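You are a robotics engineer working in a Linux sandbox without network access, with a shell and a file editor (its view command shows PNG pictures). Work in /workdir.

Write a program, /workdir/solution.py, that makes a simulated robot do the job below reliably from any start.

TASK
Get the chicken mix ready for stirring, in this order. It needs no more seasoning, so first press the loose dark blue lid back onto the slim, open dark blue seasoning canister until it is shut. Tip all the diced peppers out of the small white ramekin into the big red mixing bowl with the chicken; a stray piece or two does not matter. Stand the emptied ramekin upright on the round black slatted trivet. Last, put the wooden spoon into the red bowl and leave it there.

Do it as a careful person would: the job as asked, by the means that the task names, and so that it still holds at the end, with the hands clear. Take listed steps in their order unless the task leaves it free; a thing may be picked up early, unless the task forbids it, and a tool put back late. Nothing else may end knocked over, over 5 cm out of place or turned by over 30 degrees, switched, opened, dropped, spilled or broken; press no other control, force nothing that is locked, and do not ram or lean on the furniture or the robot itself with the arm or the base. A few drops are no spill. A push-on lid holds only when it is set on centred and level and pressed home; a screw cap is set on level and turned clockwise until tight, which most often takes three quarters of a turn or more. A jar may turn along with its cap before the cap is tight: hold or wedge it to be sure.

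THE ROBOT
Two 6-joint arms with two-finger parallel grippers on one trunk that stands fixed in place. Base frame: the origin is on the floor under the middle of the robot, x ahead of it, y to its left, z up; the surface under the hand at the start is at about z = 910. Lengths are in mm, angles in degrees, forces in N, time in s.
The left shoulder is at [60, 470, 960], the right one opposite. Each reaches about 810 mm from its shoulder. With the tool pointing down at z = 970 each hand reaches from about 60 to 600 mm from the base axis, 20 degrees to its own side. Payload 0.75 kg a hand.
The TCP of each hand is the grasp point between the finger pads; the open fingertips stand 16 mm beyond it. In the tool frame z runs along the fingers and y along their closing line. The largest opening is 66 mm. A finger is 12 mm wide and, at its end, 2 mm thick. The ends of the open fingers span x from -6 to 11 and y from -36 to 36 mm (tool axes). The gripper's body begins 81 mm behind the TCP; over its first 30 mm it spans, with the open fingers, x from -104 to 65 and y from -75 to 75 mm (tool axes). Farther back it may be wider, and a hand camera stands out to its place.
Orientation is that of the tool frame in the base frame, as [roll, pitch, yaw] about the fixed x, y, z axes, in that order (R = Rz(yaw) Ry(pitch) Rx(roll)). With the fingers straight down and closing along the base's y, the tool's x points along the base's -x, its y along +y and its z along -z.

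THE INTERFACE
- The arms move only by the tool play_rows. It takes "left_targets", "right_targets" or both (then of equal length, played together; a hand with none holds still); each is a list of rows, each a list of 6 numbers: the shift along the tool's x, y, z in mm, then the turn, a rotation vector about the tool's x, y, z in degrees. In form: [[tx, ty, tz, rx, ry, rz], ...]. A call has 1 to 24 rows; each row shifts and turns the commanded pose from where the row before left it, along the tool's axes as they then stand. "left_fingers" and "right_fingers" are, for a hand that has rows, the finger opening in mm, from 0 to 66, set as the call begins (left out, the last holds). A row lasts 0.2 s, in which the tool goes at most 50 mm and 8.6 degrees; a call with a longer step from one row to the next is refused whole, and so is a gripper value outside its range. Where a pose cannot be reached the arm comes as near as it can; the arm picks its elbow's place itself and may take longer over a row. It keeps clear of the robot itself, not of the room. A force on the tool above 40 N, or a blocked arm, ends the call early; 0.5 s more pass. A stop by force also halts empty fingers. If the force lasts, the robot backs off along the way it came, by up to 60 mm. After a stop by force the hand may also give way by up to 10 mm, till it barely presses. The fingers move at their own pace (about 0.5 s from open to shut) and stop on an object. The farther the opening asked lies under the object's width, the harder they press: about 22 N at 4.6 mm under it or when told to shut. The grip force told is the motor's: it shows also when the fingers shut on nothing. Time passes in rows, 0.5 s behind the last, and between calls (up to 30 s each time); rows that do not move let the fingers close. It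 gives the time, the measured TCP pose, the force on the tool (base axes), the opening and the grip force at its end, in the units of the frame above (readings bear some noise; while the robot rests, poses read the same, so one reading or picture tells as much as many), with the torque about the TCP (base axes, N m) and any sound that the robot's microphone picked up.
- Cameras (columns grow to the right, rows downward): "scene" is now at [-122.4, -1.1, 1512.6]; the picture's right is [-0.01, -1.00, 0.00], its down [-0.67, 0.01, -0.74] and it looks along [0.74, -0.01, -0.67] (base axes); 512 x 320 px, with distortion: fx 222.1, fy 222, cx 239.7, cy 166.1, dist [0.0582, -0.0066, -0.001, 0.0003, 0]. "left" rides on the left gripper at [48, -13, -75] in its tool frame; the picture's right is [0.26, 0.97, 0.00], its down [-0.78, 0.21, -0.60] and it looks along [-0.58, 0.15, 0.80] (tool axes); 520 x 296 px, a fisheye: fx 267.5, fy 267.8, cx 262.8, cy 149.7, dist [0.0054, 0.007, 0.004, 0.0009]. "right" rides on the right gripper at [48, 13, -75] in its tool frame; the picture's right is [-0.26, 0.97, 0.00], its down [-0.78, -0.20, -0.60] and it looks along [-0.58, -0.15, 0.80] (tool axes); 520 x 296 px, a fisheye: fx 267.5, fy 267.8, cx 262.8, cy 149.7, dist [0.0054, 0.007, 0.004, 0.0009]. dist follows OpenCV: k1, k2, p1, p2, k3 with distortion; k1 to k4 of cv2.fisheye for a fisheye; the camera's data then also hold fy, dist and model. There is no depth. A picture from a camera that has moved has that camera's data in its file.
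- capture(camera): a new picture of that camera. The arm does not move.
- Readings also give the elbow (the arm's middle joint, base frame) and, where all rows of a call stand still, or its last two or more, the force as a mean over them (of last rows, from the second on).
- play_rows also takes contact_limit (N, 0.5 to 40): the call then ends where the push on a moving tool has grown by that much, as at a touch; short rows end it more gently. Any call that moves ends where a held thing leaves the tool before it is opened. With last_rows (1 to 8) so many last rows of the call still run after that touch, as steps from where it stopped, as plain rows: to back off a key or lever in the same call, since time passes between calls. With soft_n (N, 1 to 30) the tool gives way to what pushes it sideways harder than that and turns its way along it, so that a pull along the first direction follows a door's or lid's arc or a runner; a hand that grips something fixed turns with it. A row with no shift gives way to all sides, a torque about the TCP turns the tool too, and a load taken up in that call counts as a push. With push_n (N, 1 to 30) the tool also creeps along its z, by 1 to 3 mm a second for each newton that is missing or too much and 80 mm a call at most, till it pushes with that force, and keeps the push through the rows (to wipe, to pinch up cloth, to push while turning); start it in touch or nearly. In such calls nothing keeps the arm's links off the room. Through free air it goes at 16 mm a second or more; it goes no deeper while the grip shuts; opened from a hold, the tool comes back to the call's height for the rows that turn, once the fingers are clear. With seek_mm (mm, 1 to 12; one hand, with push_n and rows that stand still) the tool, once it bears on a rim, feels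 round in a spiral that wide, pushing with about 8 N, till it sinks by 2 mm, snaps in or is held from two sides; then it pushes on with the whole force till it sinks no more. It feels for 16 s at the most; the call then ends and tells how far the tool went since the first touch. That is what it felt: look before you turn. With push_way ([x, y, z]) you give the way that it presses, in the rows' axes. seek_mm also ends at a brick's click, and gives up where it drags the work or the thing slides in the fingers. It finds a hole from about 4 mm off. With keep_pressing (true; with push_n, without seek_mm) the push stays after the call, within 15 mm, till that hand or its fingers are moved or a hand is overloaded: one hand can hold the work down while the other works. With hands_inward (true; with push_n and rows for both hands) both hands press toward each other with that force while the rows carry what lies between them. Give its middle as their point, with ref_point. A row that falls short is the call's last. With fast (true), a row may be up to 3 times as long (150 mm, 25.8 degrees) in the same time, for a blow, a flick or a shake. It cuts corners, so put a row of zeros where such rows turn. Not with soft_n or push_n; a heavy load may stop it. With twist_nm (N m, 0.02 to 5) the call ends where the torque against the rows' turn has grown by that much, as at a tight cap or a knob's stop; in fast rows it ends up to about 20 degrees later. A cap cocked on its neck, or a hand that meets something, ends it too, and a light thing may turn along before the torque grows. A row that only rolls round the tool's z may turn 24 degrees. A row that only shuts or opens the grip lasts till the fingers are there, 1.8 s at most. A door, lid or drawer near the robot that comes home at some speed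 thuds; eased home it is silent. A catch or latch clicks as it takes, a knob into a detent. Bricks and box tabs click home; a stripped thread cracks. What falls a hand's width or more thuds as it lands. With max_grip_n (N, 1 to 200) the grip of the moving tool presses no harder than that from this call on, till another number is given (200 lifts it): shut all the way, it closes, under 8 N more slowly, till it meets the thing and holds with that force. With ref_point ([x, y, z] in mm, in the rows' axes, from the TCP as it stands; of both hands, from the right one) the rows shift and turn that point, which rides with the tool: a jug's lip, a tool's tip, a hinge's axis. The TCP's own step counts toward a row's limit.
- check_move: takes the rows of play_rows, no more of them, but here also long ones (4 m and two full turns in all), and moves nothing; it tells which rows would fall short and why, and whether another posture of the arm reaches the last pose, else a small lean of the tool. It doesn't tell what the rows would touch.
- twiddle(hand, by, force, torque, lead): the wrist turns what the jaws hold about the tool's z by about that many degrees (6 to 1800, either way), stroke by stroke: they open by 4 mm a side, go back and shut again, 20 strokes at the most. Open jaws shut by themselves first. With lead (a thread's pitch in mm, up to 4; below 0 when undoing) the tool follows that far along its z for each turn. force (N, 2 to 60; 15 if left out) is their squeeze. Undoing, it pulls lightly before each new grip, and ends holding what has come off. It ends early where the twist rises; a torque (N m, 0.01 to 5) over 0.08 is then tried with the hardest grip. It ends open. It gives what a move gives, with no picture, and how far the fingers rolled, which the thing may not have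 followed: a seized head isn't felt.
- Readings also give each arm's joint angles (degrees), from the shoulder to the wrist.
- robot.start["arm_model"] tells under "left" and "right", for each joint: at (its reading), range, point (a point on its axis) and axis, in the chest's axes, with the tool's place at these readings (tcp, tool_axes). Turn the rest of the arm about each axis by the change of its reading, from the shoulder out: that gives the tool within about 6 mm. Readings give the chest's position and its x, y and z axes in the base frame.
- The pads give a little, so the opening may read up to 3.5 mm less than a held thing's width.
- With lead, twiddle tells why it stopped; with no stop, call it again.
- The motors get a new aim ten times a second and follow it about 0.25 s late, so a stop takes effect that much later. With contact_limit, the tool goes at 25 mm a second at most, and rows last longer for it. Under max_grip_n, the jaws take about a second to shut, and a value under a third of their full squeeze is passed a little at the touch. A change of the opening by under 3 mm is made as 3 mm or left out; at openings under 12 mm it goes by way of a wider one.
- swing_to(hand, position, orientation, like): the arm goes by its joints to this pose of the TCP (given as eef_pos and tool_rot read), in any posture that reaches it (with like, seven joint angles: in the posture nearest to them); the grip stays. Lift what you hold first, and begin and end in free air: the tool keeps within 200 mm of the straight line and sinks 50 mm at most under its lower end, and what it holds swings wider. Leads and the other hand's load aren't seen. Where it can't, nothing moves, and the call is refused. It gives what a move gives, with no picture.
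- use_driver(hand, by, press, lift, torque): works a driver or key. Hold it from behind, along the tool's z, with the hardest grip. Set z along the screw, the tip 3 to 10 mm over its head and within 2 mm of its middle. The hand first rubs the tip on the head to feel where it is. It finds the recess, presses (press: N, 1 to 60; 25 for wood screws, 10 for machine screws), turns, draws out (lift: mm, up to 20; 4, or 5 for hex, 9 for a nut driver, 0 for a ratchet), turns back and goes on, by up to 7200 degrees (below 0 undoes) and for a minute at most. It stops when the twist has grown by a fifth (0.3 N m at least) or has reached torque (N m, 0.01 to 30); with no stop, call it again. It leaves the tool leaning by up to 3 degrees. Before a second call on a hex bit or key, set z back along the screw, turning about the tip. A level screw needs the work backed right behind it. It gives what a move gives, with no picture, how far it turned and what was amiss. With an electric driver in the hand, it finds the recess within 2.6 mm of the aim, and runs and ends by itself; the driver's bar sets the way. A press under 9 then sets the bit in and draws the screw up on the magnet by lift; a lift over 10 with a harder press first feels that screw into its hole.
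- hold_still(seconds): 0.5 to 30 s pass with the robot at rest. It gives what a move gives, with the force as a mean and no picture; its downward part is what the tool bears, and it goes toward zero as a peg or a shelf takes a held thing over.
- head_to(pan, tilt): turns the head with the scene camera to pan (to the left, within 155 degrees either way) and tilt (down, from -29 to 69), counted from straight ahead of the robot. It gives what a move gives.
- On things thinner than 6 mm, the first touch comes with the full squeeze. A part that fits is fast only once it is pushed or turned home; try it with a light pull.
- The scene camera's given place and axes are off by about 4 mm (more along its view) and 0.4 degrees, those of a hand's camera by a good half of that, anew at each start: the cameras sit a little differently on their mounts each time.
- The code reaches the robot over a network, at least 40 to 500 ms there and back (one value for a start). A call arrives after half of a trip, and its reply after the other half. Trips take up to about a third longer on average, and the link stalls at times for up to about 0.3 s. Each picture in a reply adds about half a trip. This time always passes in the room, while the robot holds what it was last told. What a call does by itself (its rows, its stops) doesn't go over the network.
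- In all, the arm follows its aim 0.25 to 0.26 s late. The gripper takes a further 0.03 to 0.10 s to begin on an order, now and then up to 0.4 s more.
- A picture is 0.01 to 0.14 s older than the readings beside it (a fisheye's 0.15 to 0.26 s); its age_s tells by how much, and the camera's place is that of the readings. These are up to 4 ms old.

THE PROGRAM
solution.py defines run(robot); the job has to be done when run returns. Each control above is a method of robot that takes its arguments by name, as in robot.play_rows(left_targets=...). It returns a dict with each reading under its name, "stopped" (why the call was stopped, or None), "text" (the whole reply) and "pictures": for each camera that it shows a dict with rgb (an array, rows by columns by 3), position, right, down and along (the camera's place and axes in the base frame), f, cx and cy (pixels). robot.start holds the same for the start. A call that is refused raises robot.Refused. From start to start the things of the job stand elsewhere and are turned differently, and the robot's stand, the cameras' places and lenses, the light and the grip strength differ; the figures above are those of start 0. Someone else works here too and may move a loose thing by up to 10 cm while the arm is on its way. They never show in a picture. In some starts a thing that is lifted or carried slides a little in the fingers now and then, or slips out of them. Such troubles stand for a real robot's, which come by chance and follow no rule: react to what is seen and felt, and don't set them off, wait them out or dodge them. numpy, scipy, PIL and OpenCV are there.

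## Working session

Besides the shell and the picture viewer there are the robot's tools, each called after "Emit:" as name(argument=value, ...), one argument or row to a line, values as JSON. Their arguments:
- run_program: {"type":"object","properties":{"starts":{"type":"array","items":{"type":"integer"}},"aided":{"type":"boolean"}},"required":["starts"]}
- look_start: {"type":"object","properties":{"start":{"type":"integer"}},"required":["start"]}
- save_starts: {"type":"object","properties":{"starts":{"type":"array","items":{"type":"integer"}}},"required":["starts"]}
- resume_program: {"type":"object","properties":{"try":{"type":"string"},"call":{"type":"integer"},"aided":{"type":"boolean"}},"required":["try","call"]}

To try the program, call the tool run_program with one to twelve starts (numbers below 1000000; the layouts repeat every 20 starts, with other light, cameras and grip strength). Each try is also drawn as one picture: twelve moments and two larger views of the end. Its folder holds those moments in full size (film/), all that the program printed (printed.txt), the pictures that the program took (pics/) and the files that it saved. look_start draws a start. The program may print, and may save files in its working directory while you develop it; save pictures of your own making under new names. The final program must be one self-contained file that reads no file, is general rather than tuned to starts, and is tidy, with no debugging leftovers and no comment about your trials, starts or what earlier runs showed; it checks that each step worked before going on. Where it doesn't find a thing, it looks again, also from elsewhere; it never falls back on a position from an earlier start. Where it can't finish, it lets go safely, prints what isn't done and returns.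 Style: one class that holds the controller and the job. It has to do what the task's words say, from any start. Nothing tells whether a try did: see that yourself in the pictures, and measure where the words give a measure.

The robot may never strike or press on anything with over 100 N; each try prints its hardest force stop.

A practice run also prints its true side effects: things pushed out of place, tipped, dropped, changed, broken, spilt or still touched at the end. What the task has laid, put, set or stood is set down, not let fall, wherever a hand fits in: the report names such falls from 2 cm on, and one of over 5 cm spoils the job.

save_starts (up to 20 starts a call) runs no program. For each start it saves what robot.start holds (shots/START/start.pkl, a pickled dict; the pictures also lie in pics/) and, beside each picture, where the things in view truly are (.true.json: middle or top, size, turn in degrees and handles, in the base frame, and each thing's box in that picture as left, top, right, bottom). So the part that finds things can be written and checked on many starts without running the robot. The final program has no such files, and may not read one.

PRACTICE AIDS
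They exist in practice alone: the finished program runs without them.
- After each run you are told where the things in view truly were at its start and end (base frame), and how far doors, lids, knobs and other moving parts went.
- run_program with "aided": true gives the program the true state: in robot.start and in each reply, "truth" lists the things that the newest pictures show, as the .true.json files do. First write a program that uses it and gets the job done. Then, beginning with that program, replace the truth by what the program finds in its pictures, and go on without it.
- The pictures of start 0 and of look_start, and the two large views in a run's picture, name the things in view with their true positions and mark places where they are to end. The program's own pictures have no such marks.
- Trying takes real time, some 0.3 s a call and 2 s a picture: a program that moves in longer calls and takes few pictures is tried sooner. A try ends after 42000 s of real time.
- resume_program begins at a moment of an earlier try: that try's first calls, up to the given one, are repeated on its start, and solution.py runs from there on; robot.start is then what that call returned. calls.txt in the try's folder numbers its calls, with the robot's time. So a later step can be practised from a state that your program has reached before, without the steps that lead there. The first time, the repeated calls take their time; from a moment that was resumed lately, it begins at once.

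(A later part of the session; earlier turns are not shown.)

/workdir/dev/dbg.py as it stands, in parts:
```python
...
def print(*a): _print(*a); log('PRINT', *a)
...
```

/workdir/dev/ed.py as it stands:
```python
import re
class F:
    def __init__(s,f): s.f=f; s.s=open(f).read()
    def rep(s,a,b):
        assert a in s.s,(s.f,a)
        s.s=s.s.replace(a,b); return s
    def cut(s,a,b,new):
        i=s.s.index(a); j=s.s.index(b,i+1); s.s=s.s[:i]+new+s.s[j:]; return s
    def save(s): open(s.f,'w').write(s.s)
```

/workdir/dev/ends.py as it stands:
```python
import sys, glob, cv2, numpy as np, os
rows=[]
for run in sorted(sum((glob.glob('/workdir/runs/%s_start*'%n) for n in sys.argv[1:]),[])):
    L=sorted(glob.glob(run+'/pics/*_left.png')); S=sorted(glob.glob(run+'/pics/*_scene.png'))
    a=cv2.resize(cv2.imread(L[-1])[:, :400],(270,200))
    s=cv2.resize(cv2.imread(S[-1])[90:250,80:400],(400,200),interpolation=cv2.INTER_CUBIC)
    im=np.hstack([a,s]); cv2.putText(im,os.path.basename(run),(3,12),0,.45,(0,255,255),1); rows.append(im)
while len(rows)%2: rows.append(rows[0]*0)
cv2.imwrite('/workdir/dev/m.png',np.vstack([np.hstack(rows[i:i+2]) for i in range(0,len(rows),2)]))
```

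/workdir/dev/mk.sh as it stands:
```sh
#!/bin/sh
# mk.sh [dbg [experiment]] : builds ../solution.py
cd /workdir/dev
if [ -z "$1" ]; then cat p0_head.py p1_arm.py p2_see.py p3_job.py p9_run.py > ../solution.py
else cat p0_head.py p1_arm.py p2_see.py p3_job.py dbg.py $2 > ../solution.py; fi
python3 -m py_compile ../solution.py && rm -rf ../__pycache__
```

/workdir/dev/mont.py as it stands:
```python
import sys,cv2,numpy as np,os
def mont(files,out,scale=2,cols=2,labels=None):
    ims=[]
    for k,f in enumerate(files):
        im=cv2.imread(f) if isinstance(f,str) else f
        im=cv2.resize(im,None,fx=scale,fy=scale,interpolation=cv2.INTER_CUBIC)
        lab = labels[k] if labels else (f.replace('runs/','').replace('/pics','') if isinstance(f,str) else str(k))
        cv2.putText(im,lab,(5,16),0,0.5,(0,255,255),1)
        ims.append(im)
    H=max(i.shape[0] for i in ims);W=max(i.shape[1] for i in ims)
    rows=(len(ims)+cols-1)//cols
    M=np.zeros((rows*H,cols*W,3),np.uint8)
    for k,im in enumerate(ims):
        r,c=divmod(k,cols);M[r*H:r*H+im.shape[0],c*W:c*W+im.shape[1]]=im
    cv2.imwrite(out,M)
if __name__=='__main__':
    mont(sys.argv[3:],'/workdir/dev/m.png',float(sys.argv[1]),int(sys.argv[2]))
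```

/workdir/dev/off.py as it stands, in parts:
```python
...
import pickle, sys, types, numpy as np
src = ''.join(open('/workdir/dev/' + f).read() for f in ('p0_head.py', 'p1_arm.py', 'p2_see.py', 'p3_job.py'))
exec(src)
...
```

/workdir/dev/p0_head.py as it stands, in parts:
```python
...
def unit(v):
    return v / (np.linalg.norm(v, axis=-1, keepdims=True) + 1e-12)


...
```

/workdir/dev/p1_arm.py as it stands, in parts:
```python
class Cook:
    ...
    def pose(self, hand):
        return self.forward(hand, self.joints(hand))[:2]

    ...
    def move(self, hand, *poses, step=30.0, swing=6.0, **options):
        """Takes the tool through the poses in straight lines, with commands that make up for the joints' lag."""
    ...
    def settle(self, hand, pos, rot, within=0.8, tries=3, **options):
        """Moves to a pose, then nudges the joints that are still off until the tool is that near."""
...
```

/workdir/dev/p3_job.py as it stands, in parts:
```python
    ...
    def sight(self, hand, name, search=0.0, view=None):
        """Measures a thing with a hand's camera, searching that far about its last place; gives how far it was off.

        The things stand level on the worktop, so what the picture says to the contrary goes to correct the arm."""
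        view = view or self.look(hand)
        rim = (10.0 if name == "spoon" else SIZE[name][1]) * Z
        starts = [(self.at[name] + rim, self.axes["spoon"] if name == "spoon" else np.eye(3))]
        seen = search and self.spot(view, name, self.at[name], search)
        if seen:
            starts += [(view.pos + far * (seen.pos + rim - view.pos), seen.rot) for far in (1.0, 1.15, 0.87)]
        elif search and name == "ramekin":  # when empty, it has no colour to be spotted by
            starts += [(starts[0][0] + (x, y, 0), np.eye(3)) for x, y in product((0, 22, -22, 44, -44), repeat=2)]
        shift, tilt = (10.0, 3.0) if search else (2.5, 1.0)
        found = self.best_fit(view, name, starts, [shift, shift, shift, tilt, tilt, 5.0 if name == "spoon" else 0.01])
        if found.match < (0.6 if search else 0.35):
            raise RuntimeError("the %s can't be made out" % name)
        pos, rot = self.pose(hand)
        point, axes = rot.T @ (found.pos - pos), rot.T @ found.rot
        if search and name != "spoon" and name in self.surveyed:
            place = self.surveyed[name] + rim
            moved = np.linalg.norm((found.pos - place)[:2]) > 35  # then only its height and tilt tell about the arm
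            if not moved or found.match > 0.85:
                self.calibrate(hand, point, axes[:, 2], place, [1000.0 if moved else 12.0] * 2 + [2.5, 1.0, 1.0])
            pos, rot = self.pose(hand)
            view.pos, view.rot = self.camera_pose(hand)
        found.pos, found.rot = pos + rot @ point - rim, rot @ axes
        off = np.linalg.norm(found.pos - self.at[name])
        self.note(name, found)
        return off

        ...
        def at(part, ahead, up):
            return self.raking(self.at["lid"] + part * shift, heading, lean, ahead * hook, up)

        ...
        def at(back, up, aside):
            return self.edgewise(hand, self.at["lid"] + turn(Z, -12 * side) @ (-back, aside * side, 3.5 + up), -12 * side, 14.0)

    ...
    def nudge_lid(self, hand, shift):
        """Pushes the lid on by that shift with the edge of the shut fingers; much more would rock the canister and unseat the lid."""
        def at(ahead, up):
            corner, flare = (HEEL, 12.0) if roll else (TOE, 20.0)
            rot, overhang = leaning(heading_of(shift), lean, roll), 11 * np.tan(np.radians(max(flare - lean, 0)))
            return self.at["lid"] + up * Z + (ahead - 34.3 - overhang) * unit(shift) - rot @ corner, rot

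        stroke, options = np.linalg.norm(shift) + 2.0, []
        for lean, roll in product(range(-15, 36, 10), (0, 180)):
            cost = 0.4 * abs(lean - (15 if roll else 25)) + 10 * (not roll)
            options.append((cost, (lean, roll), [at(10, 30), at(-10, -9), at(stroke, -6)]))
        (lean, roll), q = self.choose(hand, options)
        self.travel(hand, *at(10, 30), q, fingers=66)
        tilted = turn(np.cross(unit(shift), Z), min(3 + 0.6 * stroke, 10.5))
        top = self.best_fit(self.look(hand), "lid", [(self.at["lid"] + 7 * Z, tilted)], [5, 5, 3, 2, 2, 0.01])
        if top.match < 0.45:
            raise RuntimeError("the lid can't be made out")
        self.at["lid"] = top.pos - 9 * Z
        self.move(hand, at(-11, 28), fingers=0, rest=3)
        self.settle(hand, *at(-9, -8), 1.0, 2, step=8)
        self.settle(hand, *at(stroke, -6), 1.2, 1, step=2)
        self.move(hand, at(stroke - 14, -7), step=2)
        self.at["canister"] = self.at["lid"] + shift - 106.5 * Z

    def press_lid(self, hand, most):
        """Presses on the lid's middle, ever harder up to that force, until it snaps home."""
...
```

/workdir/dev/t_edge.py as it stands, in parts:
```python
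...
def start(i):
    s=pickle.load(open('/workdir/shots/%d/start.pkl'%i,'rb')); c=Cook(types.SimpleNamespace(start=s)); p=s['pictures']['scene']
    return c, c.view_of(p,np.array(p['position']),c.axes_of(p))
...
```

Emit:
run_program(
  starts=[1033,1034,1036,1037,1038,1039,1042,1055],
)

```text
start 1033: the program ran to its end; ended at 342 s after 216 calls; force stops 0; side effects: none; picture: runs/099_start1033/film.png
truly, at the start (base frame, mm): seasoning canister middle [400.0, -280.0, 965.0], turned -90.0 degrees; ramekin middle [360.0, 190.0, 939.0], turned -90.0 degrees; mixing bowl middle [400.0, -50.0, 966.0], turned -90.0 degrees; trivet middle [340.0, 360.0, 919.0], turned -90.0 degrees; wooden spoon middle [537.0, -345.0, 922.0], turned -89.0 degrees; canister lid middle [340.0, -380.0, 914.0], turned -90.0 degrees; spoon rest middle [537.0, -335.0, 917.0], turned -89.0 degrees; top worktop unit drawer middle [458.0, 370.0, 780.0], slid to 0.0 (shut 0.0, open 475.0); chip bowl middle [580.0, -750.0, 953.0], turned -90.0 degrees
truly, at the end (base frame, mm): seasoning canister middle [403.0, -281.0, 965.0], turned -90.0 degrees; ramekin middle [343.0, 368.0, 957.0], turned -78.0 degrees; mixing bowl middle [400.0, -50.0, 966.0], turned -90.0 degrees; trivet middle [340.0, 360.0, 919.0], turned -90.0 degrees; wooden spoon middle [398.0, 17.0, 1006.0], turned -90.0 degrees; canister lid middle [403.0, -281.0, 1018.0], turned -92.0 degrees; spoon rest middle [536.0, -335.0, 917.0], turned -89.0 degrees; top worktop unit drawer middle [458.0, 370.0, 780.0], slid to 0.0 (shut 0.0, open 475.0)
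truly, parts that move: top worktop unit drawer slides from 0 (shut) to 475 (open) mm: 0 at the start, 0 to 0 on the way, 0 at the end; right pan cupboard door turns from 0 (shut) to 108 (open) degrees: 0 at the start, 0 to 0 on the way, 0 at the end; left pan cupboard door turns from 0 (shut) to 108 (open) degrees: 0 at the start, 0 to 0 on the way, 0 at the end; second worktop unit drawer slides from 0 (shut) to 475 (open) mm: 0 at the start, 0 to 0 on the way, 0 at the end
done

start 1034: the program ran to its end; ended at 415 s after 254 calls; force stops 1, the hardest at 40 N; side effects: seasoning can was pushed out of place; picture: runs/099_start1034/film.png
truly, at the start (base frame, mm): seasoning canister middle [400.0, -330.0, 965.0], turned -90.0 degrees; ramekin middle [360.0, 140.0, 939.0], turned -90.0 degrees; mixing bowl middle [400.0, -100.0, 966.0], turned -90.0 degrees; trivet middle [340.0, 310.0, 919.0], turned -90.0 degrees; wooden spoon middle [537.0, -395.0, 922.0], turned -89.0 degrees; canister lid middle [340.0, -430.0, 914.0], turned -90.0 degrees; spoon rest middle [537.0, -385.0, 917.0], turned -89.0 degrees; top worktop unit drawer middle [458.0, 320.0, 780.0], slid to 0.0 (shut 0.0, open 475.0)
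truly, at the end (base frame, mm): seasoning canister middle [408.0, -353.0, 965.0], turned -147.0 degrees; ramekin middle [338.0, 305.0, 957.0], turned -95.0 degrees; mixing bowl middle [400.0, -100.0, 966.0], turned -90.0 degrees; trivet middle [340.0, 310.0, 919.0], turned -90.0 degrees; wooden spoon middle [395.0, -30.0, 1005.0], turned -91.0 degrees; canister lid middle [408.0, -353.0, 1018.0], turned -165.0 degrees; spoon rest middle [537.0, -385.0, 917.0], turned -89.0 degrees; top worktop unit drawer middle [458.0, 320.0, 780.0], slid to 0.0 (shut 0.0, open 475.0)
truly, parts that move: top worktop unit drawer slides from 0 (shut) to 475 (open) mm: 0 at the start, 0 to 0 on the way, 0 at the end; right pan cupboard door turns from 0 (shut) to 108 (open) degrees: 0 at the start, 0 to 0 on the way, 0 at the end; left pan cupboard door turns from 0 (shut) to 108 (open) degrees: 0 at the start, 0 to 0 on the way, 0 at the end; second worktop unit drawer slides from 0 (shut) to 475 (open) mm: 0 at the start, 0 to 0 on the way, 0 at the end
could not shut the canister: stopped in row 13 (right hand): the force on the tool passed its limit at 40 N (the readings are from after the stop); the commanded pose is now the measured one
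done

start 1036: the program ran to its end; ended at 324 s after 220 calls; force stops 0; side effects: none; picture: runs/099_start1036/film.png
truly, at the start (base frame, mm): seasoning canister middle [450.0, -280.0, 965.0], turned -90.0 degrees; ramekin middle [410.0, 190.0, 939.0], turned -90.0 degrees; mixing bowl middle [450.0, -50.0, 966.0], turned -90.0 degrees; trivet middle [390.0, 360.0, 919.0], turned -90.0 degrees; wooden spoon middle [587.0, -345.0, 922.0], turned -89.0 degrees; canister lid middle [390.0, -380.0, 914.0], turned -90.0 degrees; spoon rest middle [587.0, -335.0, 917.0], turned -89.0 degrees; top worktop unit drawer middle [508.0, 370.0, 780.0], slid to 0.0 (shut 0.0, open 475.0)
truly, at the end (base frame, mm): seasoning canister middle [451.0, -281.0, 965.0], turned -90.0 degrees; ramekin middle [396.0, 370.0, 957.0], turned -66.0 degrees; mixing bowl middle [450.0, -50.0, 966.0], turned -91.0 degrees; trivet middle [390.0, 360.0, 919.0], turned -90.0 degrees; wooden spoon middle [447.0, 15.0, 1005.0], turned -89.0 degrees; canister lid middle [451.0, -281.0, 1018.0], turned -80.0 degrees; spoon rest middle [591.0, -334.0, 917.0], turned -88.0 degrees; top worktop unit drawer middle [508.0, 370.0, 780.0], slid to 0.0 (shut 0.0, open 475.0)
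truly, parts that move: top worktop unit drawer slides from 0 (shut) to 475 (open) mm: 0 at the start, 0 to 0 on the way, 0 at the end; right pan cupboard door turns from 0 (shut) to 108 (open) degrees: 0 at the start, 0 to 0 on the way, 0 at the end; left pan cupboard door turns from 0 (shut) to 108 (open) degrees: 0 at the start, 0 to 0 on the way, 0 at the end; second worktop unit drawer slides from 0 (shut) to 475 (open) mm: 0 at the start, 0 to 0 on the way, 0 at the end
done

start 1037: the program ran to its end; ended at 285 s after 216 calls; force stops 0; side effects: none; picture: runs/099_start1037/film.png
truly, at the start (base frame, mm): seasoning canister middle [450.0, -330.0, 965.0], turned -90.0 degrees; ramekin middle [410.0, 140.0, 939.0], turned -90.0 degrees; mixing bowl middle [450.0, -100.0, 966.0], turned -90.0 degrees; trivet middle [390.0, 310.0, 919.0], turned -90.0 degrees; wooden spoon middle [587.0, -395.0, 922.0], turned -89.0 degrees; canister lid middle [390.0, -430.0, 914.0], turned -90.0 degrees; spoon rest middle [587.0, -385.0, 917.0], turned -89.0 degrees
truly, at the end (base frame, mm): seasoning canister middle [453.0, -330.0, 965.0], turned -91.0 degrees; ramekin middle [390.0, 310.0, 957.0], turned -74.0 degrees; mixing bowl middle [450.0, -100.0, 966.0], turned -90.0 degrees; trivet middle [390.0, 310.0, 919.0], turned -90.0 degrees; wooden spoon middle [445.0, -30.0, 1006.0], turned -92.0 degrees; canister lid middle [453.0, -330.0, 1018.0], turned -87.0 degrees; spoon rest middle [591.0, -384.0, 917.0], turned -89.0 degrees
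truly, parts that move: right pan cupboard door turns from 0 (shut) to 108 (open) degrees: 0 at the start, 0 to 0 on the way, 0 at the end; left pan cupboard door turns from 0 (shut) to 108 (open) degrees: 0 at the start, 0 to 0 on the way, 0 at the end; top worktop unit drawer slides from 0 (shut) to 475 (open) mm: 0 at the start, 0 to 0 on the way, 0 at the end; second worktop unit drawer slides from 0 (shut) to 475 (open) mm: 0 at the start, 0 to 0 on the way, 0 at the end
done

start 1038: the program ran to its end; ended at 278 s after 213 calls; force stops 0; side effects: none; picture: runs/099_start1038/film.png
truly, at the start (base frame, mm): seasoning canister middle [400.0, -280.0, 965.0], turned -90.0 degrees; ramekin middle [360.0, 190.0, 939.0], turned -90.0 degrees; mixing bowl middle [400.0, -50.0, 966.0], turned -90.0 degrees; trivet middle [340.0, 360.0, 919.0], turned -90.0 degrees; wooden spoon middle [537.0, -345.0, 922.0], turned -89.0 degrees; canister lid middle [340.0, -380.0, 914.0], turned -90.0 degrees; spoon rest middle [537.0, -335.0, 917.0], turned -89.0 degrees; top worktop unit drawer middle [458.0, 370.0, 780.0], slid to 0.0 (shut 0.0, open 475.0)
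truly, at the end (base frame, mm): seasoning canister middle [400.0, -280.0, 965.0], turned -90.0 degrees; ramekin middle [342.0, 366.0, 957.0], turned -82.0 degrees; mixing bowl middle [400.0, -50.0, 966.0], turned -90.0 degrees; trivet middle [340.0, 360.0, 919.0], turned -90.0 degrees; wooden spoon middle [404.0, 14.0, 1006.0], turned -90.0 degrees; canister lid middle [400.0, -280.0, 1018.0], turned -89.0 degrees; spoon rest middle [537.0, -335.0, 917.0], turned -89.0 degrees; top worktop unit drawer middle [458.0, 370.0, 780.0], slid to 0.0 (shut 0.0, open 475.0); chip bowl middle [580.0, -750.0, 953.0], turned -90.0 degrees
truly, parts that move: top worktop unit drawer slides from 0 (shut) to 475 (open) mm: 0 at the start, 0 to 0 on the way, 0 at the end; right pan cupboard door turns from 0 (shut) to 108 (open) degrees: 0 at the start, 0 to 0 on the way, 0 at the end; left pan cupboard door turns from 0 (shut) to 108 (open) degrees: 0 at the start, 0 to 0 on the way, 0 at the end; second worktop unit drawer slides from 0 (shut) to 475 (open) mm: 0 at the start, 0 to 0 on the way, 0 at the end
done

start 1039: the program ran to its end; ended at 350 s after 214 calls; force stops 0; side effects: none; picture: runs/099_start1039/film.png
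truly, at the start (base frame, mm): seasoning canister middle [400.0, -180.0, 965.0], turned -90.0 degrees; ramekin middle [360.0, 290.0, 939.0], turned -90.0 degrees; mixing bowl middle [400.0, 50.0, 966.0], turned -90.0 degrees; trivet middle [340.0, 460.0, 919.0], turned -90.0 degrees; wooden spoon middle [537.0, -245.0, 922.0], turned -89.0 degrees; canister lid middle [340.0, -280.0, 914.0], turned -90.0 degrees; chip bowl middle [580.0, -650.0, 953.0], turned -90.0 degrees; top worktop unit drawer middle [458.0, 470.0, 780.0], slid to 0.0 (shut 0.0, open 475.0); spoon rest middle [537.0, -235.0, 917.0], turned -89.0 degrees
truly, at the end (base frame, mm): seasoning canister middle [400.0, -180.0, 965.0], turned -91.0 degrees; ramekin middle [351.0, 464.0, 957.0], turned -57.0 degrees; mixing bowl middle [400.0, 50.0, 966.0], turned -90.0 degrees; trivet middle [340.0, 460.0, 919.0], turned -90.0 degrees; wooden spoon middle [432.0, 108.0, 1008.0], turned -120.0 degrees; canister lid middle [400.0, -180.0, 1018.0], turned -84.0 degrees; chip bowl middle [580.0, -650.0, 953.0], turned -90.0 degrees; top worktop unit drawer middle [458.0, 470.0, 780.0], slid to 0.0 (shut 0.0, open 475.0); spoon rest middle [542.0, -234.0, 917.0], turned -88.0 degrees; cheese bowl middle [600.0, 210.0, 946.0], turned -90.0 degrees
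truly, parts that move: top worktop unit drawer slides from 0 (shut) to 475 (open) mm: 0 at the start, 0 to 0 on the way, 0 at the end; right pan cupboard door turns from 0 (shut) to 108 (open) degrees: 0 at the start, 0 to 0 on the way, 0 at the end; second worktop unit drawer slides from 0 (shut) to 475 (open) mm: 0 at the start, 0 to 0 on the way, 0 at the end
done

start 1042: the program ran to its end; ended at 355 s after 233 calls; force stops 0; side effects: none; picture: runs/099_start1042/film.png
truly, at the start (base frame, mm): seasoning canister middle [400.0, -180.0, 965.0], turned -90.0 degrees; ramekin middle [360.0, 290.0, 939.0], turned -90.0 degrees; mixing bowl middle [400.0, 50.0, 966.0], turned -90.0 degrees; trivet middle [340.0, 460.0, 919.0], turned -90.0 degrees; wooden spoon middle [537.0, -245.0, 922.0], turned -89.0 degrees; canister lid middle [340.0, -280.0, 914.0], turned -90.0 degrees; chip bowl middle [580.0, -650.0, 953.0], turned -90.0 degrees; top worktop unit drawer middle [458.0, 470.0, 780.0], slid to 0.0 (shut 0.0, open 475.0); spoon rest middle [537.0, -235.0, 917.0], turned -89.0 degrees
truly, at the end (base frame, mm): seasoning canister middle [403.0, -180.0, 965.0], turned -90.0 degrees; ramekin middle [353.0, 463.0, 957.0], turned -57.0 degrees; mixing bowl middle [400.0, 50.0, 966.0], turned -90.0 degrees; trivet middle [340.0, 460.0, 919.0], turned -90.0 degrees; wooden spoon middle [408.0, 123.0, 1011.0], turned -104.0 degrees; canister lid middle [403.0, -180.0, 1018.0], turned -86.0 degrees; chip bowl middle [580.0, -650.0, 953.0], turned -90.0 degrees; spoon rest middle [542.0, -234.0, 917.0], turned -88.0 degrees; top worktop unit drawer middle [458.0, 470.0, 780.0], slid to 0.0 (shut 0.0, open 475.0)
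truly, parts that move: top worktop unit drawer slides from 0 (shut) to 475 (open) mm: 0 at the start, 0 to 0 on the way, 0 at the end; right pan cupboard door turns from 0 (shut) to 108 (open) degrees: 0 at the start, 0 to 0 on the way, 0 at the end; second worktop unit drawer slides from 0 (shut) to 475 (open) mm: 0 at the start, 0 to 0 on the way, 0 at the end
done

start 1055: the program ran to its end; ended at 289 s after 212 calls; force stops 0; side effects: none; picture: runs/099_start1055/film.png
truly, at the start (base frame, mm): seasoning canister middle [500.0, -180.0, 965.0], turned -90.0 degrees; ramekin middle [460.0, 290.0, 939.0], turned -90.0 degrees; mixing bowl middle [500.0, 50.0, 966.0], turned -90.0 degrees; trivet middle [440.0, 460.0, 919.0], turned -90.0 degrees; wooden spoon middle [637.0, -245.0, 922.0], turned -89.0 degrees; canister lid middle [440.0, -280.0, 914.0], turned -90.0 degrees
truly, at the end (base frame, mm): seasoning canister middle [503.0, -180.0, 965.0], turned -90.0 degrees; ramekin middle [418.0, 468.0, 957.0], turned -75.0 degrees; mixing bowl middle [500.0, 50.0, 966.0], turned -90.0 degrees; trivet middle [440.0, 460.0, 919.0], turned -90.0 degrees; wooden spoon middle [423.0, 82.0, 1010.0], turned -45.0 degrees; canister lid middle [503.0, -180.0, 1018.0], turned -80.0 degrees
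truly, parts that move: right pan cupboard door turns from 0 (shut) to 108 (open) degrees: 0 at the start, 0 to 0 on the way, 0 at the end; top worktop unit drawer slides from 0 (shut) to 475 (open) mm: 0 at the start, 0 to 0 on the way, 0 at the end; second worktop unit drawer slides from 0 (shut) to 475 (open) mm: 0 at the start, 0 to 0 on the way, 0 at the end
done
```

```bash
cd /workdir/runs/099_start1034; head -n 135 calls.txt | awk '{printf "%s:%s:%s ", $1,$2,substr($4,1,4)}'; echo; ls pics | grep png | head -40 | tr '\n' ' '; cd ../..; python3 dev/mont.py 0.75 4 $(ls runs/099_start1034/pics/*.png | sed -n '4,27p')
```

```text
1:1.3:hold 2:1.7:capt 3:3.6:hold 4:4.0:capt 5:7.4:swin 6:9.2:play 7:10.6:hold 8:11.0:capt 9:12.7:play 10:14.2:play 11:15.3:play 12:17.0:play 13:18.7:play 14:20.4:play 15:22.0:play 16:23.7:play 17:25.4:play 18:27.6:play 19:30.4:swin 20:31.5:play 21:32.9:hold 22:33.2:capt 23:34.9:hold 24:35.2:capt 25:38.9:swin 26:40.8:play 27:42.2:hold 28:42.5:capt 29:44.8:play 30:46.2:play 31:47.7:play 32:49.6:play 33:51.3:play 34:53.4:play 35:55.9:swin 36:57.5:play 37:58.8:hold 38:59.2:capt 39:60.8:hold 40:61.2:capt 41:64.9:swin 42:67.0:play 43:68.4:hold 44:68.7:capt 45:70.3:play 46:71.6:hold 47:72.0:capt 48:73.8:play 49:75.2:hold 50:75.6:capt 51:77.5:play 52:79.4:play 53:82.1:play 54:83.5:hold 55:83.9:capt 56:86.8:play 57:88.2:hold 58:88.5:capt 59:90.3:play 60:91.7:hold 61:92.1:capt 62:94.2:play 63:96.1:play 64:98.0:play 65:100.0:play 66:102.2:play 67:106.7:swin 68:108.3:play 69:109.7:hold 70:110.1:capt 71:111.9:play 72:116.2:swin 73:117.5:play 74:118.8:hold 75:119.2:capt 76:121.1:play 77:123.0:play 78:126.4:play 79:128.5:play 80:131.2:swin 81:132.3:play 82:133.7:hold 83:134.0:capt 84:135.6:hold 85:136.0:capt 86:138.9:swin 87:140.0:play 88:141.3:hold 89:141.7:capt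 90:143.5:play 91:147.5:swin 92:148.8:play 93:150.1:hold 94:150.5:capt 95:152.4:play 96:154.3:play 97:157.6:play 98:158.7:play 99:161.2:play 100:163.3:play 101:167.2:swin 102:168.8:play 103:170.2:hold 104:170.5:capt 105:172.4:play 106:173.6:swin 107:174.8:play 108:176.2:hold 109:176.6:capt 110:178.5:play 111:180.3:play 112:181.4:play 113:182.5:play 114:185.4:play 115:187.9:play 116:190.0:play 117:191.2:swin 118:192.3:play 119:193.7:hold 120:194.0:capt 121:195.8:play 122:199.6:swin 123:201.1:play 124:202.5:hold 125:202.9:capt 126:204.6:play 127:207.9:swin 128:209.4:play 129:210.8:hold 130:211.2:capt 131:212.9:play 132:215.1:swin 133:216.4:play 134:217.5:play 135:218.6:play 
000_left.png 000_right.png 000_scene.png 002_scene.png 004_scene.png 009_right.png 027_scene.png 029_scene.png 034_right.png 047_scene.png 049_scene.png 054_right.png 057_right.png 061_right.png 067_right.png 071_right.png 074_right.png 086_right.png 092_right.png 102_scene.png 104_scene.png 108_right.png 114_right.png 127_right.png 132_right.png 145_right.png 151_right.png 156_right.png 172_scene.png 174_scene.png 178_left.png 183_left.png 192_left.png 195_scene.png 198_scene.png 200_left.png 208_left.png 210_left.png 212_scene.png 215_scene.png 
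```

View /workdir/dev/m.png

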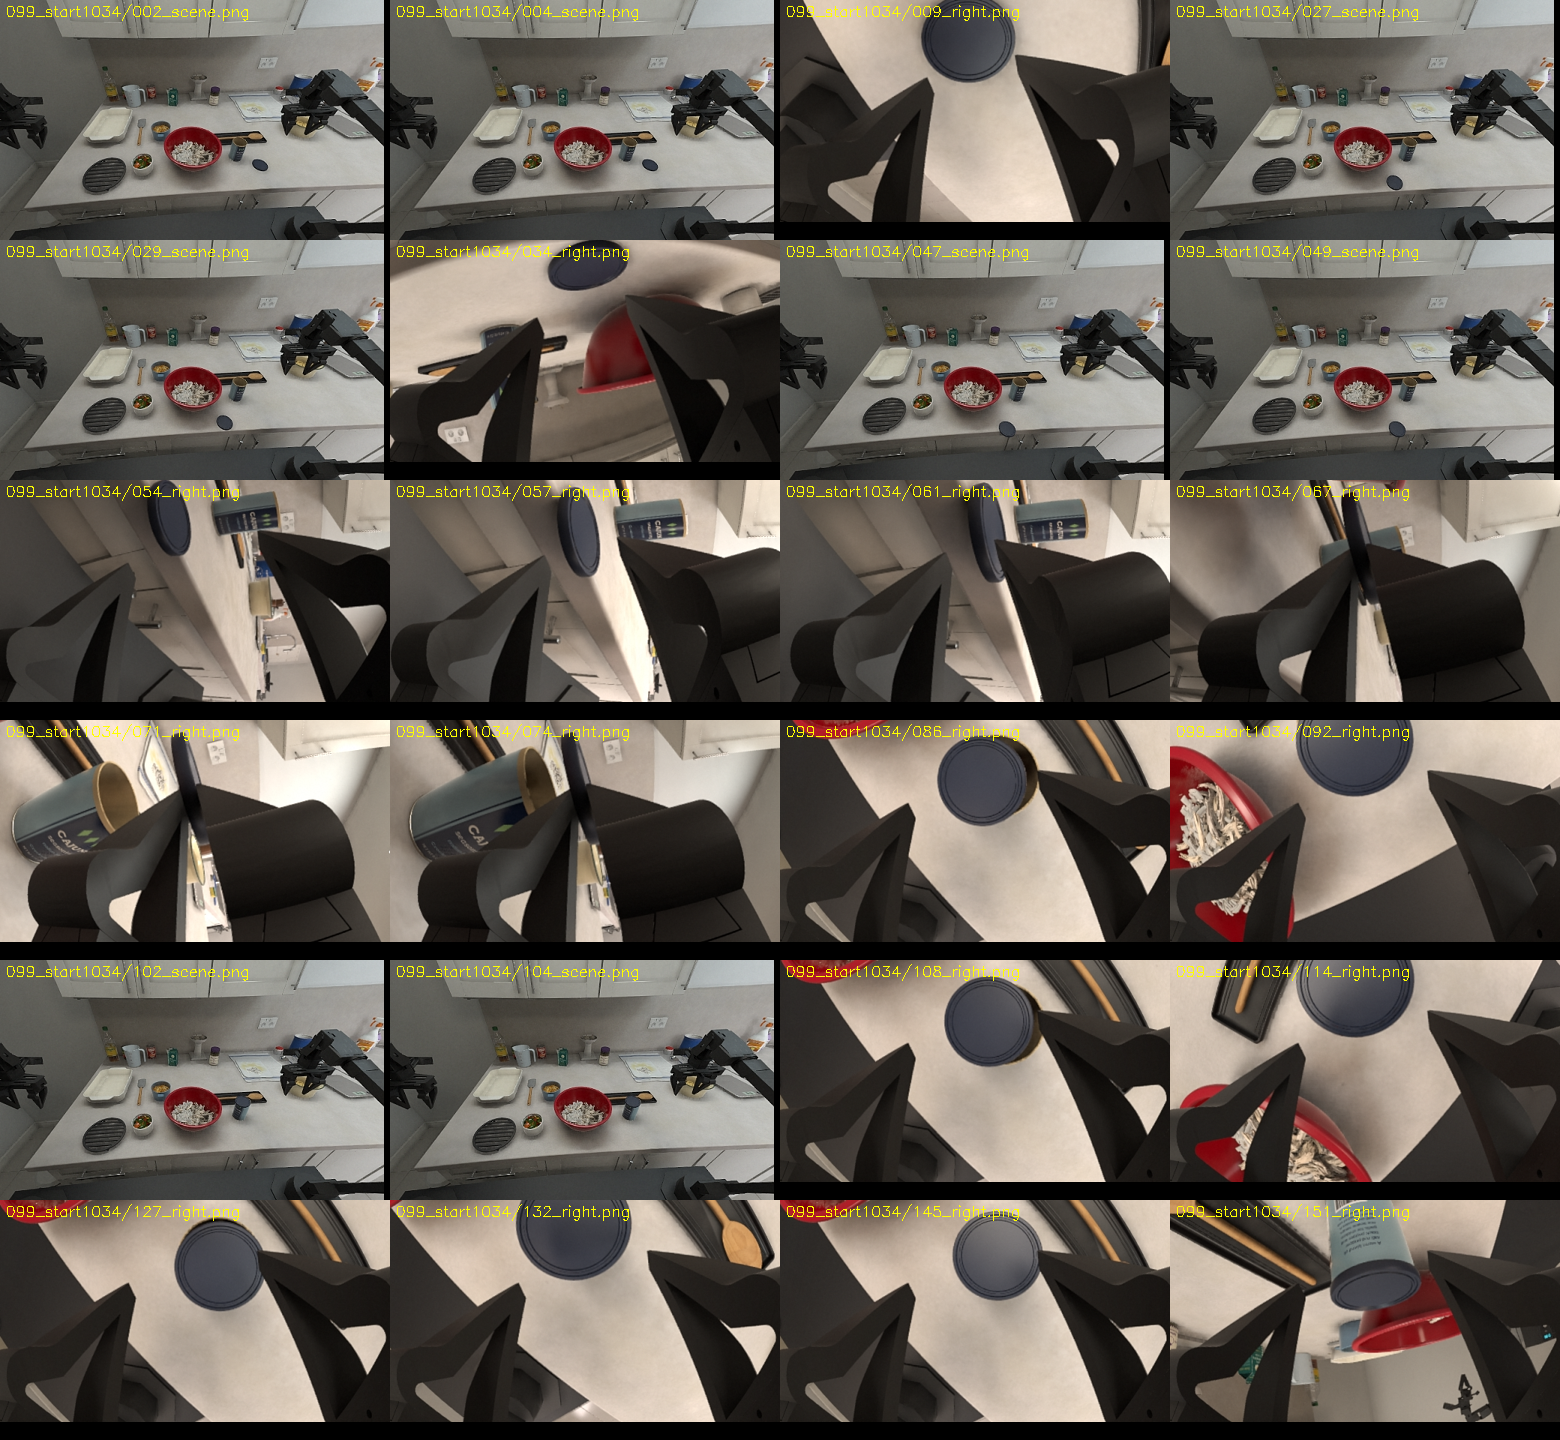

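```bash
cd /workdir; cat > solution.py <<'EOF'
def run(robot):
    for k, v in robot.start.items():
        if k in ('t', 'stopped') or k.startswith('right'): print(k, v)
    robot.hold_still(seconds=0.5)
    r = robot.capture(camera='right'); robot.capture(camera='scene')
    for t in r.get('truth') or []:
        if 'canister' in t['name']: print(t['name'], t['centre'], t['tilt'], t['yaw'])
EOF
```

```text
(no output)
```

Emit:
resume_program(
  try="099_start1034",
  call=77,
  aided=true,
)

```text
start 1034: the program ran to its end; ended at 126 s after 3 calls; force stops 0; side effects: none; picture: runs/100_start1034/film.png
truly, at the start (base frame, mm): seasoning canister middle [400.0, -330.0, 965.0], turned -90.0 degrees; ramekin middle [360.0, 140.0, 939.0], turned -90.0 degrees; mixing bowl middle [400.0, -100.0, 966.0], turned -90.0 degrees; trivet middle [340.0, 310.0, 919.0], turned -90.0 degrees; wooden spoon middle [537.0, -395.0, 922.0], turned -89.0 degrees; canister lid middle [340.0, -430.0, 914.0], turned -90.0 degrees; spoon rest middle [537.0, -385.0, 917.0], turned -89.0 degrees; top worktop unit drawer middle [458.0, 320.0, 780.0], slid to 0.0 (shut 0.0, open 475.0)
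truly, at the end (base frame, mm): seasoning canister middle [400.0, -330.0, 965.0], turned -90.0 degrees; ramekin middle [360.0, 140.0, 939.0], turned -90.0 degrees; mixing bowl middle [400.0, -100.0, 966.0], turned -90.0 degrees; trivet middle [340.0, 310.0, 919.0], turned -90.0 degrees; wooden spoon middle [537.0, -395.0, 922.0], turned -89.0 degrees; canister lid middle [387.0, -326.0, 1022.0], turned -92.0 degrees; spoon rest middle [537.0, -385.0, 917.0], turned -89.0 degrees; top worktop unit drawer middle [458.0, 320.0, 780.0], slid to 0.0 (shut 0.0, open 475.0)
truly, parts that move: top worktop unit drawer slides from 0 (shut) to 475 (open) mm: 0 at the start, 0 to 0 on the way, 0 at the end; right pan cupboard door turns from 0 (shut) to 108 (open) degrees: 0 at the start, 0 to 0 on the way, 0 at the end; left pan cupboard door turns from 0 (shut) to 108 (open) degrees: 0 at the start, 0 to 0 on the way, 0 at the end
stopped None
t 123.0
right_eef_pos [332.5, -306.3, 1023.2]
right_tool_rot [179.9, -14.0, -15.8]
right_ft_force [-1.2, 0.6, 6.1]
right_torque [-0.21, 0.37, -0.09]
right_width 0.0
right_finger_force 25.4
right_joint angles [38.1, -12.9, 0.0, 112.2, -12.0, 72.7, -123.3]
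right_elbow [52.8, -475.0, 1265.9]
right joints allow a turn about the tool's z of [290.0, -50.0]
seasoning canister [400.0, -330.0, 965.0] 0 -90.0
canister lid [387.0, -326.0, 1022.0] 10 -92.0
```

Emit:
resume_program(
  try="099_start1034",
  call=78,
  aided=true,
)

```text
start 1034: the program ran to its end; ended at 129 s after 3 calls; force stops 0; side effects: seasoning can/cap is still touched; picture: runs/101_start1034/film.png
truly, at the start (base frame, mm): seasoning canister middle [400.0, -330.0, 965.0], turned -90.0 degrees; ramekin middle [360.0, 140.0, 939.0], turned -90.0 degrees; mixing bowl middle [400.0, -100.0, 966.0], turned -90.0 degrees; trivet middle [340.0, 310.0, 919.0], turned -90.0 degrees; wooden spoon middle [537.0, -395.0, 922.0], turned -89.0 degrees; canister lid middle [340.0, -430.0, 914.0], turned -90.0 degrees; spoon rest middle [537.0, -385.0, 917.0], turned -89.0 degrees; top worktop unit drawer middle [458.0, 320.0, 780.0], slid to 0.0 (shut 0.0, open 475.0)
truly, at the end (base frame, mm): seasoning canister middle [401.0, -330.0, 965.0], turned -90.0 degrees; ramekin middle [360.0, 140.0, 939.0], turned -90.0 degrees; mixing bowl middle [400.0, -100.0, 966.0], turned -90.0 degrees; trivet middle [340.0, 310.0, 919.0], turned -90.0 degrees; wooden spoon middle [537.0, -395.0, 922.0], turned -89.0 degrees; canister lid middle [402.0, -330.0, 1020.0], turned -91.0 degrees; spoon rest middle [537.0, -385.0, 917.0], turned -89.0 degrees; top worktop unit drawer middle [458.0, 320.0, 780.0], slid to 0.0 (shut 0.0, open 475.0)
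truly, parts that move: top worktop unit drawer slides from 0 (shut) to 475 (open) mm: 0 at the start, 0 to 0 on the way, 0 at the end
stopped None
t 126.5
right_eef_pos [355.8, -312.4, 1024.9]
right_tool_rot [179.7, -14.2, -15.8]
right_ft_force [-10.8, -5.4, -3.6]
right_torque [-0.33, 0.21, -0.12]
right_width 0.0
right_finger_force 25.4
right_joint angles [34.7, -10.1, 0.0, 109.1, -11.7, 72.4, -126.8]
right_elbow [64.8, -466.0, 1265.9]
right joints allow a turn about the tool's z of [300.0, -40.0]
seasoning canister [401.0, -330.0, 965.0] 1 -90.0
canister lid [402.0, -330.0, 1020.0] 1 -90.0
```

```bash
cd /workdir; ls runs/099_start1034/film; python3 - <<'EOF'
import cv2, numpy as np
R='runs/099_start1034/pics/'
a=[cv2.resize(cv2.imread(R+n+'_scene.png')[160:250,270:370],None,fx=5,fy=5,interpolation=cv2.INTER_CUBIC) for n in ('049','102','172')]
top=np.hstack(a)
b=[cv2.resize(cv2.imread(R+n+'_right.png'),(500,285)) for n in ('086','092','108','114','127','132','145','151','156')]
for im,n in zip(b,('086','092','108','114','127','132','145','151','156')): cv2.putText(im,n,(3,15),0,.6,(0,255,255),2)
cv2.imwrite('dev/m.png',np.vstack([top]+[np.hstack(b[i:i+3]) for i in (0,3,6)]))
EOF
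```

```text
00_0s.png
01_25s.png
02_51s.png
03_79s.png
04_123s.png
05_161s.png
06_225s.png
07_271s.png
08_343s.png
09_367s.png
10_405s.png
11_415s.png
```

View /workdir/dev/m.png

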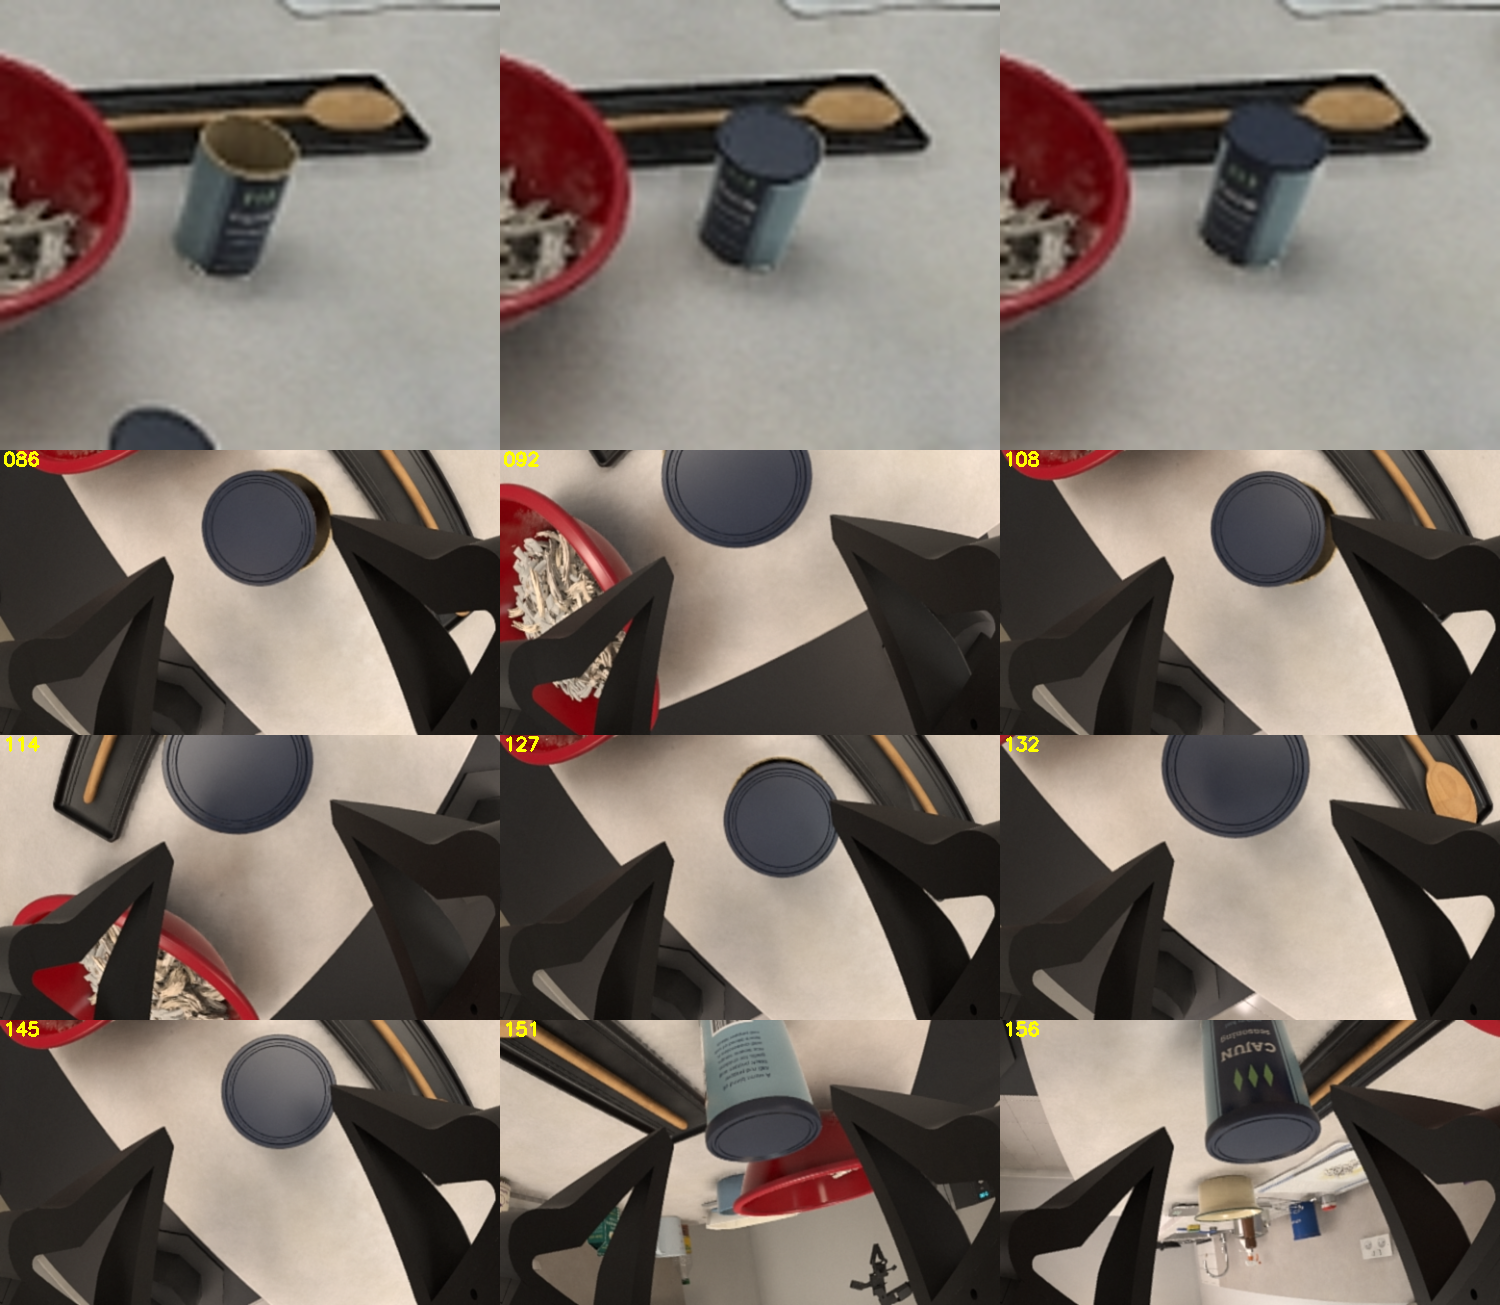

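Emit:
resume_program(
  try="099_start1034",
  call=79,
)

```text
start 1034: the program ran to its end; ended at 131 s after 3 calls; force stops 0; side effects: none; picture: runs/102_start1034/film.png
truly, at the start (base frame, mm): seasoning canister middle [400.0, -330.0, 965.0], turned -90.0 degrees; ramekin middle [360.0, 140.0, 939.0], turned -90.0 degrees; mixing bowl middle [400.0, -100.0, 966.0], turned -90.0 degrees; trivet middle [340.0, 310.0, 919.0], turned -90.0 degrees; wooden spoon middle [537.0, -395.0, 922.0], turned -89.0 degrees; canister lid middle [340.0, -430.0, 914.0], turned -90.0 degrees; spoon rest middle [537.0, -385.0, 917.0], turned -89.0 degrees; top worktop unit drawer middle [458.0, 320.0, 780.0], slid to 0.0 (shut 0.0, open 475.0)
truly, at the end (base frame, mm): seasoning canister middle [401.0, -329.0, 965.0], turned -90.0 degrees; ramekin middle [360.0, 140.0, 939.0], turned -90.0 degrees; mixing bowl middle [400.0, -100.0, 966.0], turned -90.0 degrees; trivet middle [340.0, 310.0, 919.0], turned -90.0 degrees; wooden spoon middle [537.0, -395.0, 922.0], turned -89.0 degrees; canister lid middle [403.0, -335.0, 1022.0], turned -101.0 degrees; spoon rest middle [537.0, -385.0, 917.0], turned -89.0 degrees; top worktop unit drawer middle [458.0, 320.0, 780.0], slid to 0.0 (shut 0.0, open 475.0)
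truly, parts that move: top worktop unit drawer slides from 0 (shut) to 475 (open) mm: 0 at the start, 0 to 0 on the way, 0 at the end
stopped None
t 128.6
right_eef_pos [359.1, -312.2, 1122.7]
right_tool_rot [-179.2, -14.7, -15.5]
right_ft_force [-9.3, -6.8, -9.4]
right_torque [0.26, -0.33, 0.03]
right_width 0.0
right_finger_force 25.4
right_joint angles [34.1, -10.2, 0.0, 90.6, -10.6, 89.3, -131.4]
right_elbow [63.8, -467.0, 1265.9]
right joints allow a turn about the tool's z of [300.0, -40.0]
```

```bash
cd /workdir/runs; grep -H "STOP" */log.txt | grep -v "left the tool" | cut -c1-130 | tail -20; grep -c "LID nudge" */log.txt | awk -F: '{s+=$2} END {print s, "nudges logged"}'
```

```text
018_start3/log.txt:   STOP 255 play_rows stopped in row 6 (right hand): the force on the tool changed by as much as was asked; the
018_start3/log.txt:   STOP 261 play_rows stopped in row 8 (right hand): the force on the tool changed by as much as was asked; the
019_start0/log.txt:   STOP 50 play_rows stopped in row 1 (right hand): the force on the tool passed its limit 
019_start3/log.txt:   STOP 49 play_rows stopped in row 1 (right hand): the force on the tool passed its limit 
020_start0/log.txt:   STOP 9 play_rows stopped in row 2 (right hand): the force on the tool passed its limit 
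043_start5/log.txt:   STOP 96 play_rows stopped in row 6 (right hand): the force on the tool passed its limit at 40 N (the reading
046_start0/log.txt:   STOP 78 play_rows stopped in row 3 (right hand): the force on the tool passed its limit at 40 N (the reading
048_start0/log.txt:   STOP 84 play_rows stopped in row 5 (right hand): the force on the tool passed its limit at 40 N (the reading
052_start0/log.txt:   STOP 159 play_rows stopped in row 2 (right hand): the force on the tool passed its limit at 40 N (the readin
052_start1/log.txt:   STOP 114 play_rows stopped in row 3 (right hand): the force on the tool passed its limit at 40 N (the readin
056_start17/log.txt:   STOP 128 play_rows stopped in row 15 (left hand): the force on the tool passed its limit at 40 N (the readi
056_start17/log.txt:   STOP 130 play_rows stopped in row 3 (left hand): the force on the tool passed its limit at 40 N (the readin
056_start17/log.txt:   STOP 159 play_rows stopped in row 15 (left hand): the force on the tool passed its limit at 40 N (the readi
056_start22/log.txt:   STOP 225 play_rows stopped in row 2 (right hand): the force on the tool passed its limit at 40 N (the readi
056_start22/log.txt:   STOP 226 play_rows stopped in row 3 (right hand): the force on the tool passed its limit at 40 N (the readi
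056_start22/log.txt:   STOP 262 play_rows stopped in row 1 (right hand): the force on the tool passed its limit at 40 N (the readi
056_start22/log.txt:   STOP 263 play_rows stopped in row 3 (right hand): the force on the tool passed its limit at 40 N (the readi
056_start22/log.txt:   STOP 299 play_rows stopped in row 1 (right hand): the force on the tool passed its limit at 40 N (the readi
056_start26/log.txt:   STOP 8 play_rows stopped in row 17 (right hand): the force on the tool passed its limit at 40 N (the readin
060_start15/log.txt:   STOP 89 play_rows stopped in row 5 (right hand): the force on the tool passed its limit at 40 N (the readin
44 nudges logged
```

```bash
cd /workdir/dev; python3 - <<'EOF'
from ed import *
F('p3_job.py').rep('''        self.settle(hand, *at(stroke, -6), 1.2, 1, step=2)
        self.move(hand, at(stroke - 14, -7), step=2)
''','''        try:
            self.settle(hand, *at(stroke, -6), 1.2, 1, step=2)
        finally:  # even after a stop, the fingers must be out from under the lid's edge before they rise
            self.move(hand, at(min(stroke - 14, (self.pose(hand)[0] - at(0, 0)[0]) @ unit(shift) - 10), -7), step=2)
''').save()
EOF
sed -n '/def nudge_lid/,/def press_lid/p' p3_job.py; cat e8.py; ls old
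```

```text
    def nudge_lid(self, hand, shift):
        """Pushes the lid on by that shift with the edge of the shut fingers; much more would rock the canister and unseat the lid."""
        def at(ahead, up):
            corner, flare = (HEEL, 12.0) if roll else (TOE, 20.0)
            rot, overhang = leaning(heading_of(shift), lean, roll), 11 * np.tan(np.radians(max(flare - lean, 0)))
            return self.at["lid"] + up * Z + (ahead - 34.3 - overhang) * unit(shift) - rot @ corner, rot

        stroke, options = np.linalg.norm(shift) + 2.0, []
        for lean, roll in product(range(-15, 36, 10), (0, 180)):
            cost = 0.4 * abs(lean - (15 if roll else 25)) + 10 * (not roll)
            options.append((cost, (lean, roll), [at(10, 30), at(-10, -9), at(stroke, -6)]))
        (lean, roll), q = self.choose(hand, options)
        self.travel(hand, *at(10, 30), q, fingers=66)
        tilted = turn(np.cross(unit(shift), Z), min(3 + 0.6 * stroke, 10.5))
        top = self.best_fit(self.look(hand), "lid", [(self.at["lid"] + 7 * Z, tilted)], [5, 5, 3, 2, 2, 0.01])
        if top.match < 0.45:
            raise RuntimeError("the lid can't be made out")
        self.at["lid"] = top.pos - 9 * Z
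        self.move(hand, at(-11, 28), fingers=0, rest=3)
        self.settle(hand, *at(-9, -8), 1.0, 2, step=8)
        try:
            self.settle(hand, *at(stroke, -6), 1.2, 1, step=2)
        finally:  # even after a stop, the fingers must be out from under the lid's edge before they rise
            self.move(hand, at(min(stroke - 14, (self.pose(hand)[0] - at(0, 0)[0]) @ unit(shift) - 10), -7), step=2)
        self.at["canister"] = self.at["lid"] + shift - 106.5 * Z

    def press_lid(self, hand, most):
class E(Dbg):
    def run(s):
        s.shut_canister()
EXP = E
base.py
c10
c6
c7
c8
c9
clean_c10.py
clean_c12a.py
clean_c12b.py
clean_c13a.py
common.py
core.py
dbg.py
e1.py
e2.py
e3.py
e4.py
e5.py
e6.py
e7.py
e8.py
k1.py
k2.py
k3.py
m0.png
m1.png
m2.png
m3.png
m4.png
off.py
p0_chord.py
p3_chord.py
p3_farhook.py
t1.py
t2.py
t3.py
t4.py
t5.py
t6.py
t7.py
t8.py
v1.py
v2.py
v3.py
```

```bash
cd /workdir/dev; python3 - <<'EOF'
from ed import *
F('p3_job.py').rep('''            self.move(hand, at(min(stroke - 14, (self.pose(hand)[0] - at(0, 0)[0]) @ unit(shift) - 10), -7), step=2)
''','''            pos, rot = self.pose(hand)
            self.move(hand, (pos - 14 * unit(shift) - Z, rot), step=2)
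''').save()
EOF
./mk.sh; cp ../solution.py old/clean_c13b.py; cd ..; python3 dev/ends.py 099; awk 'length>140' solution.py | wc -l; wc -l solution.py
```

```text
0
1303 solution.py
```

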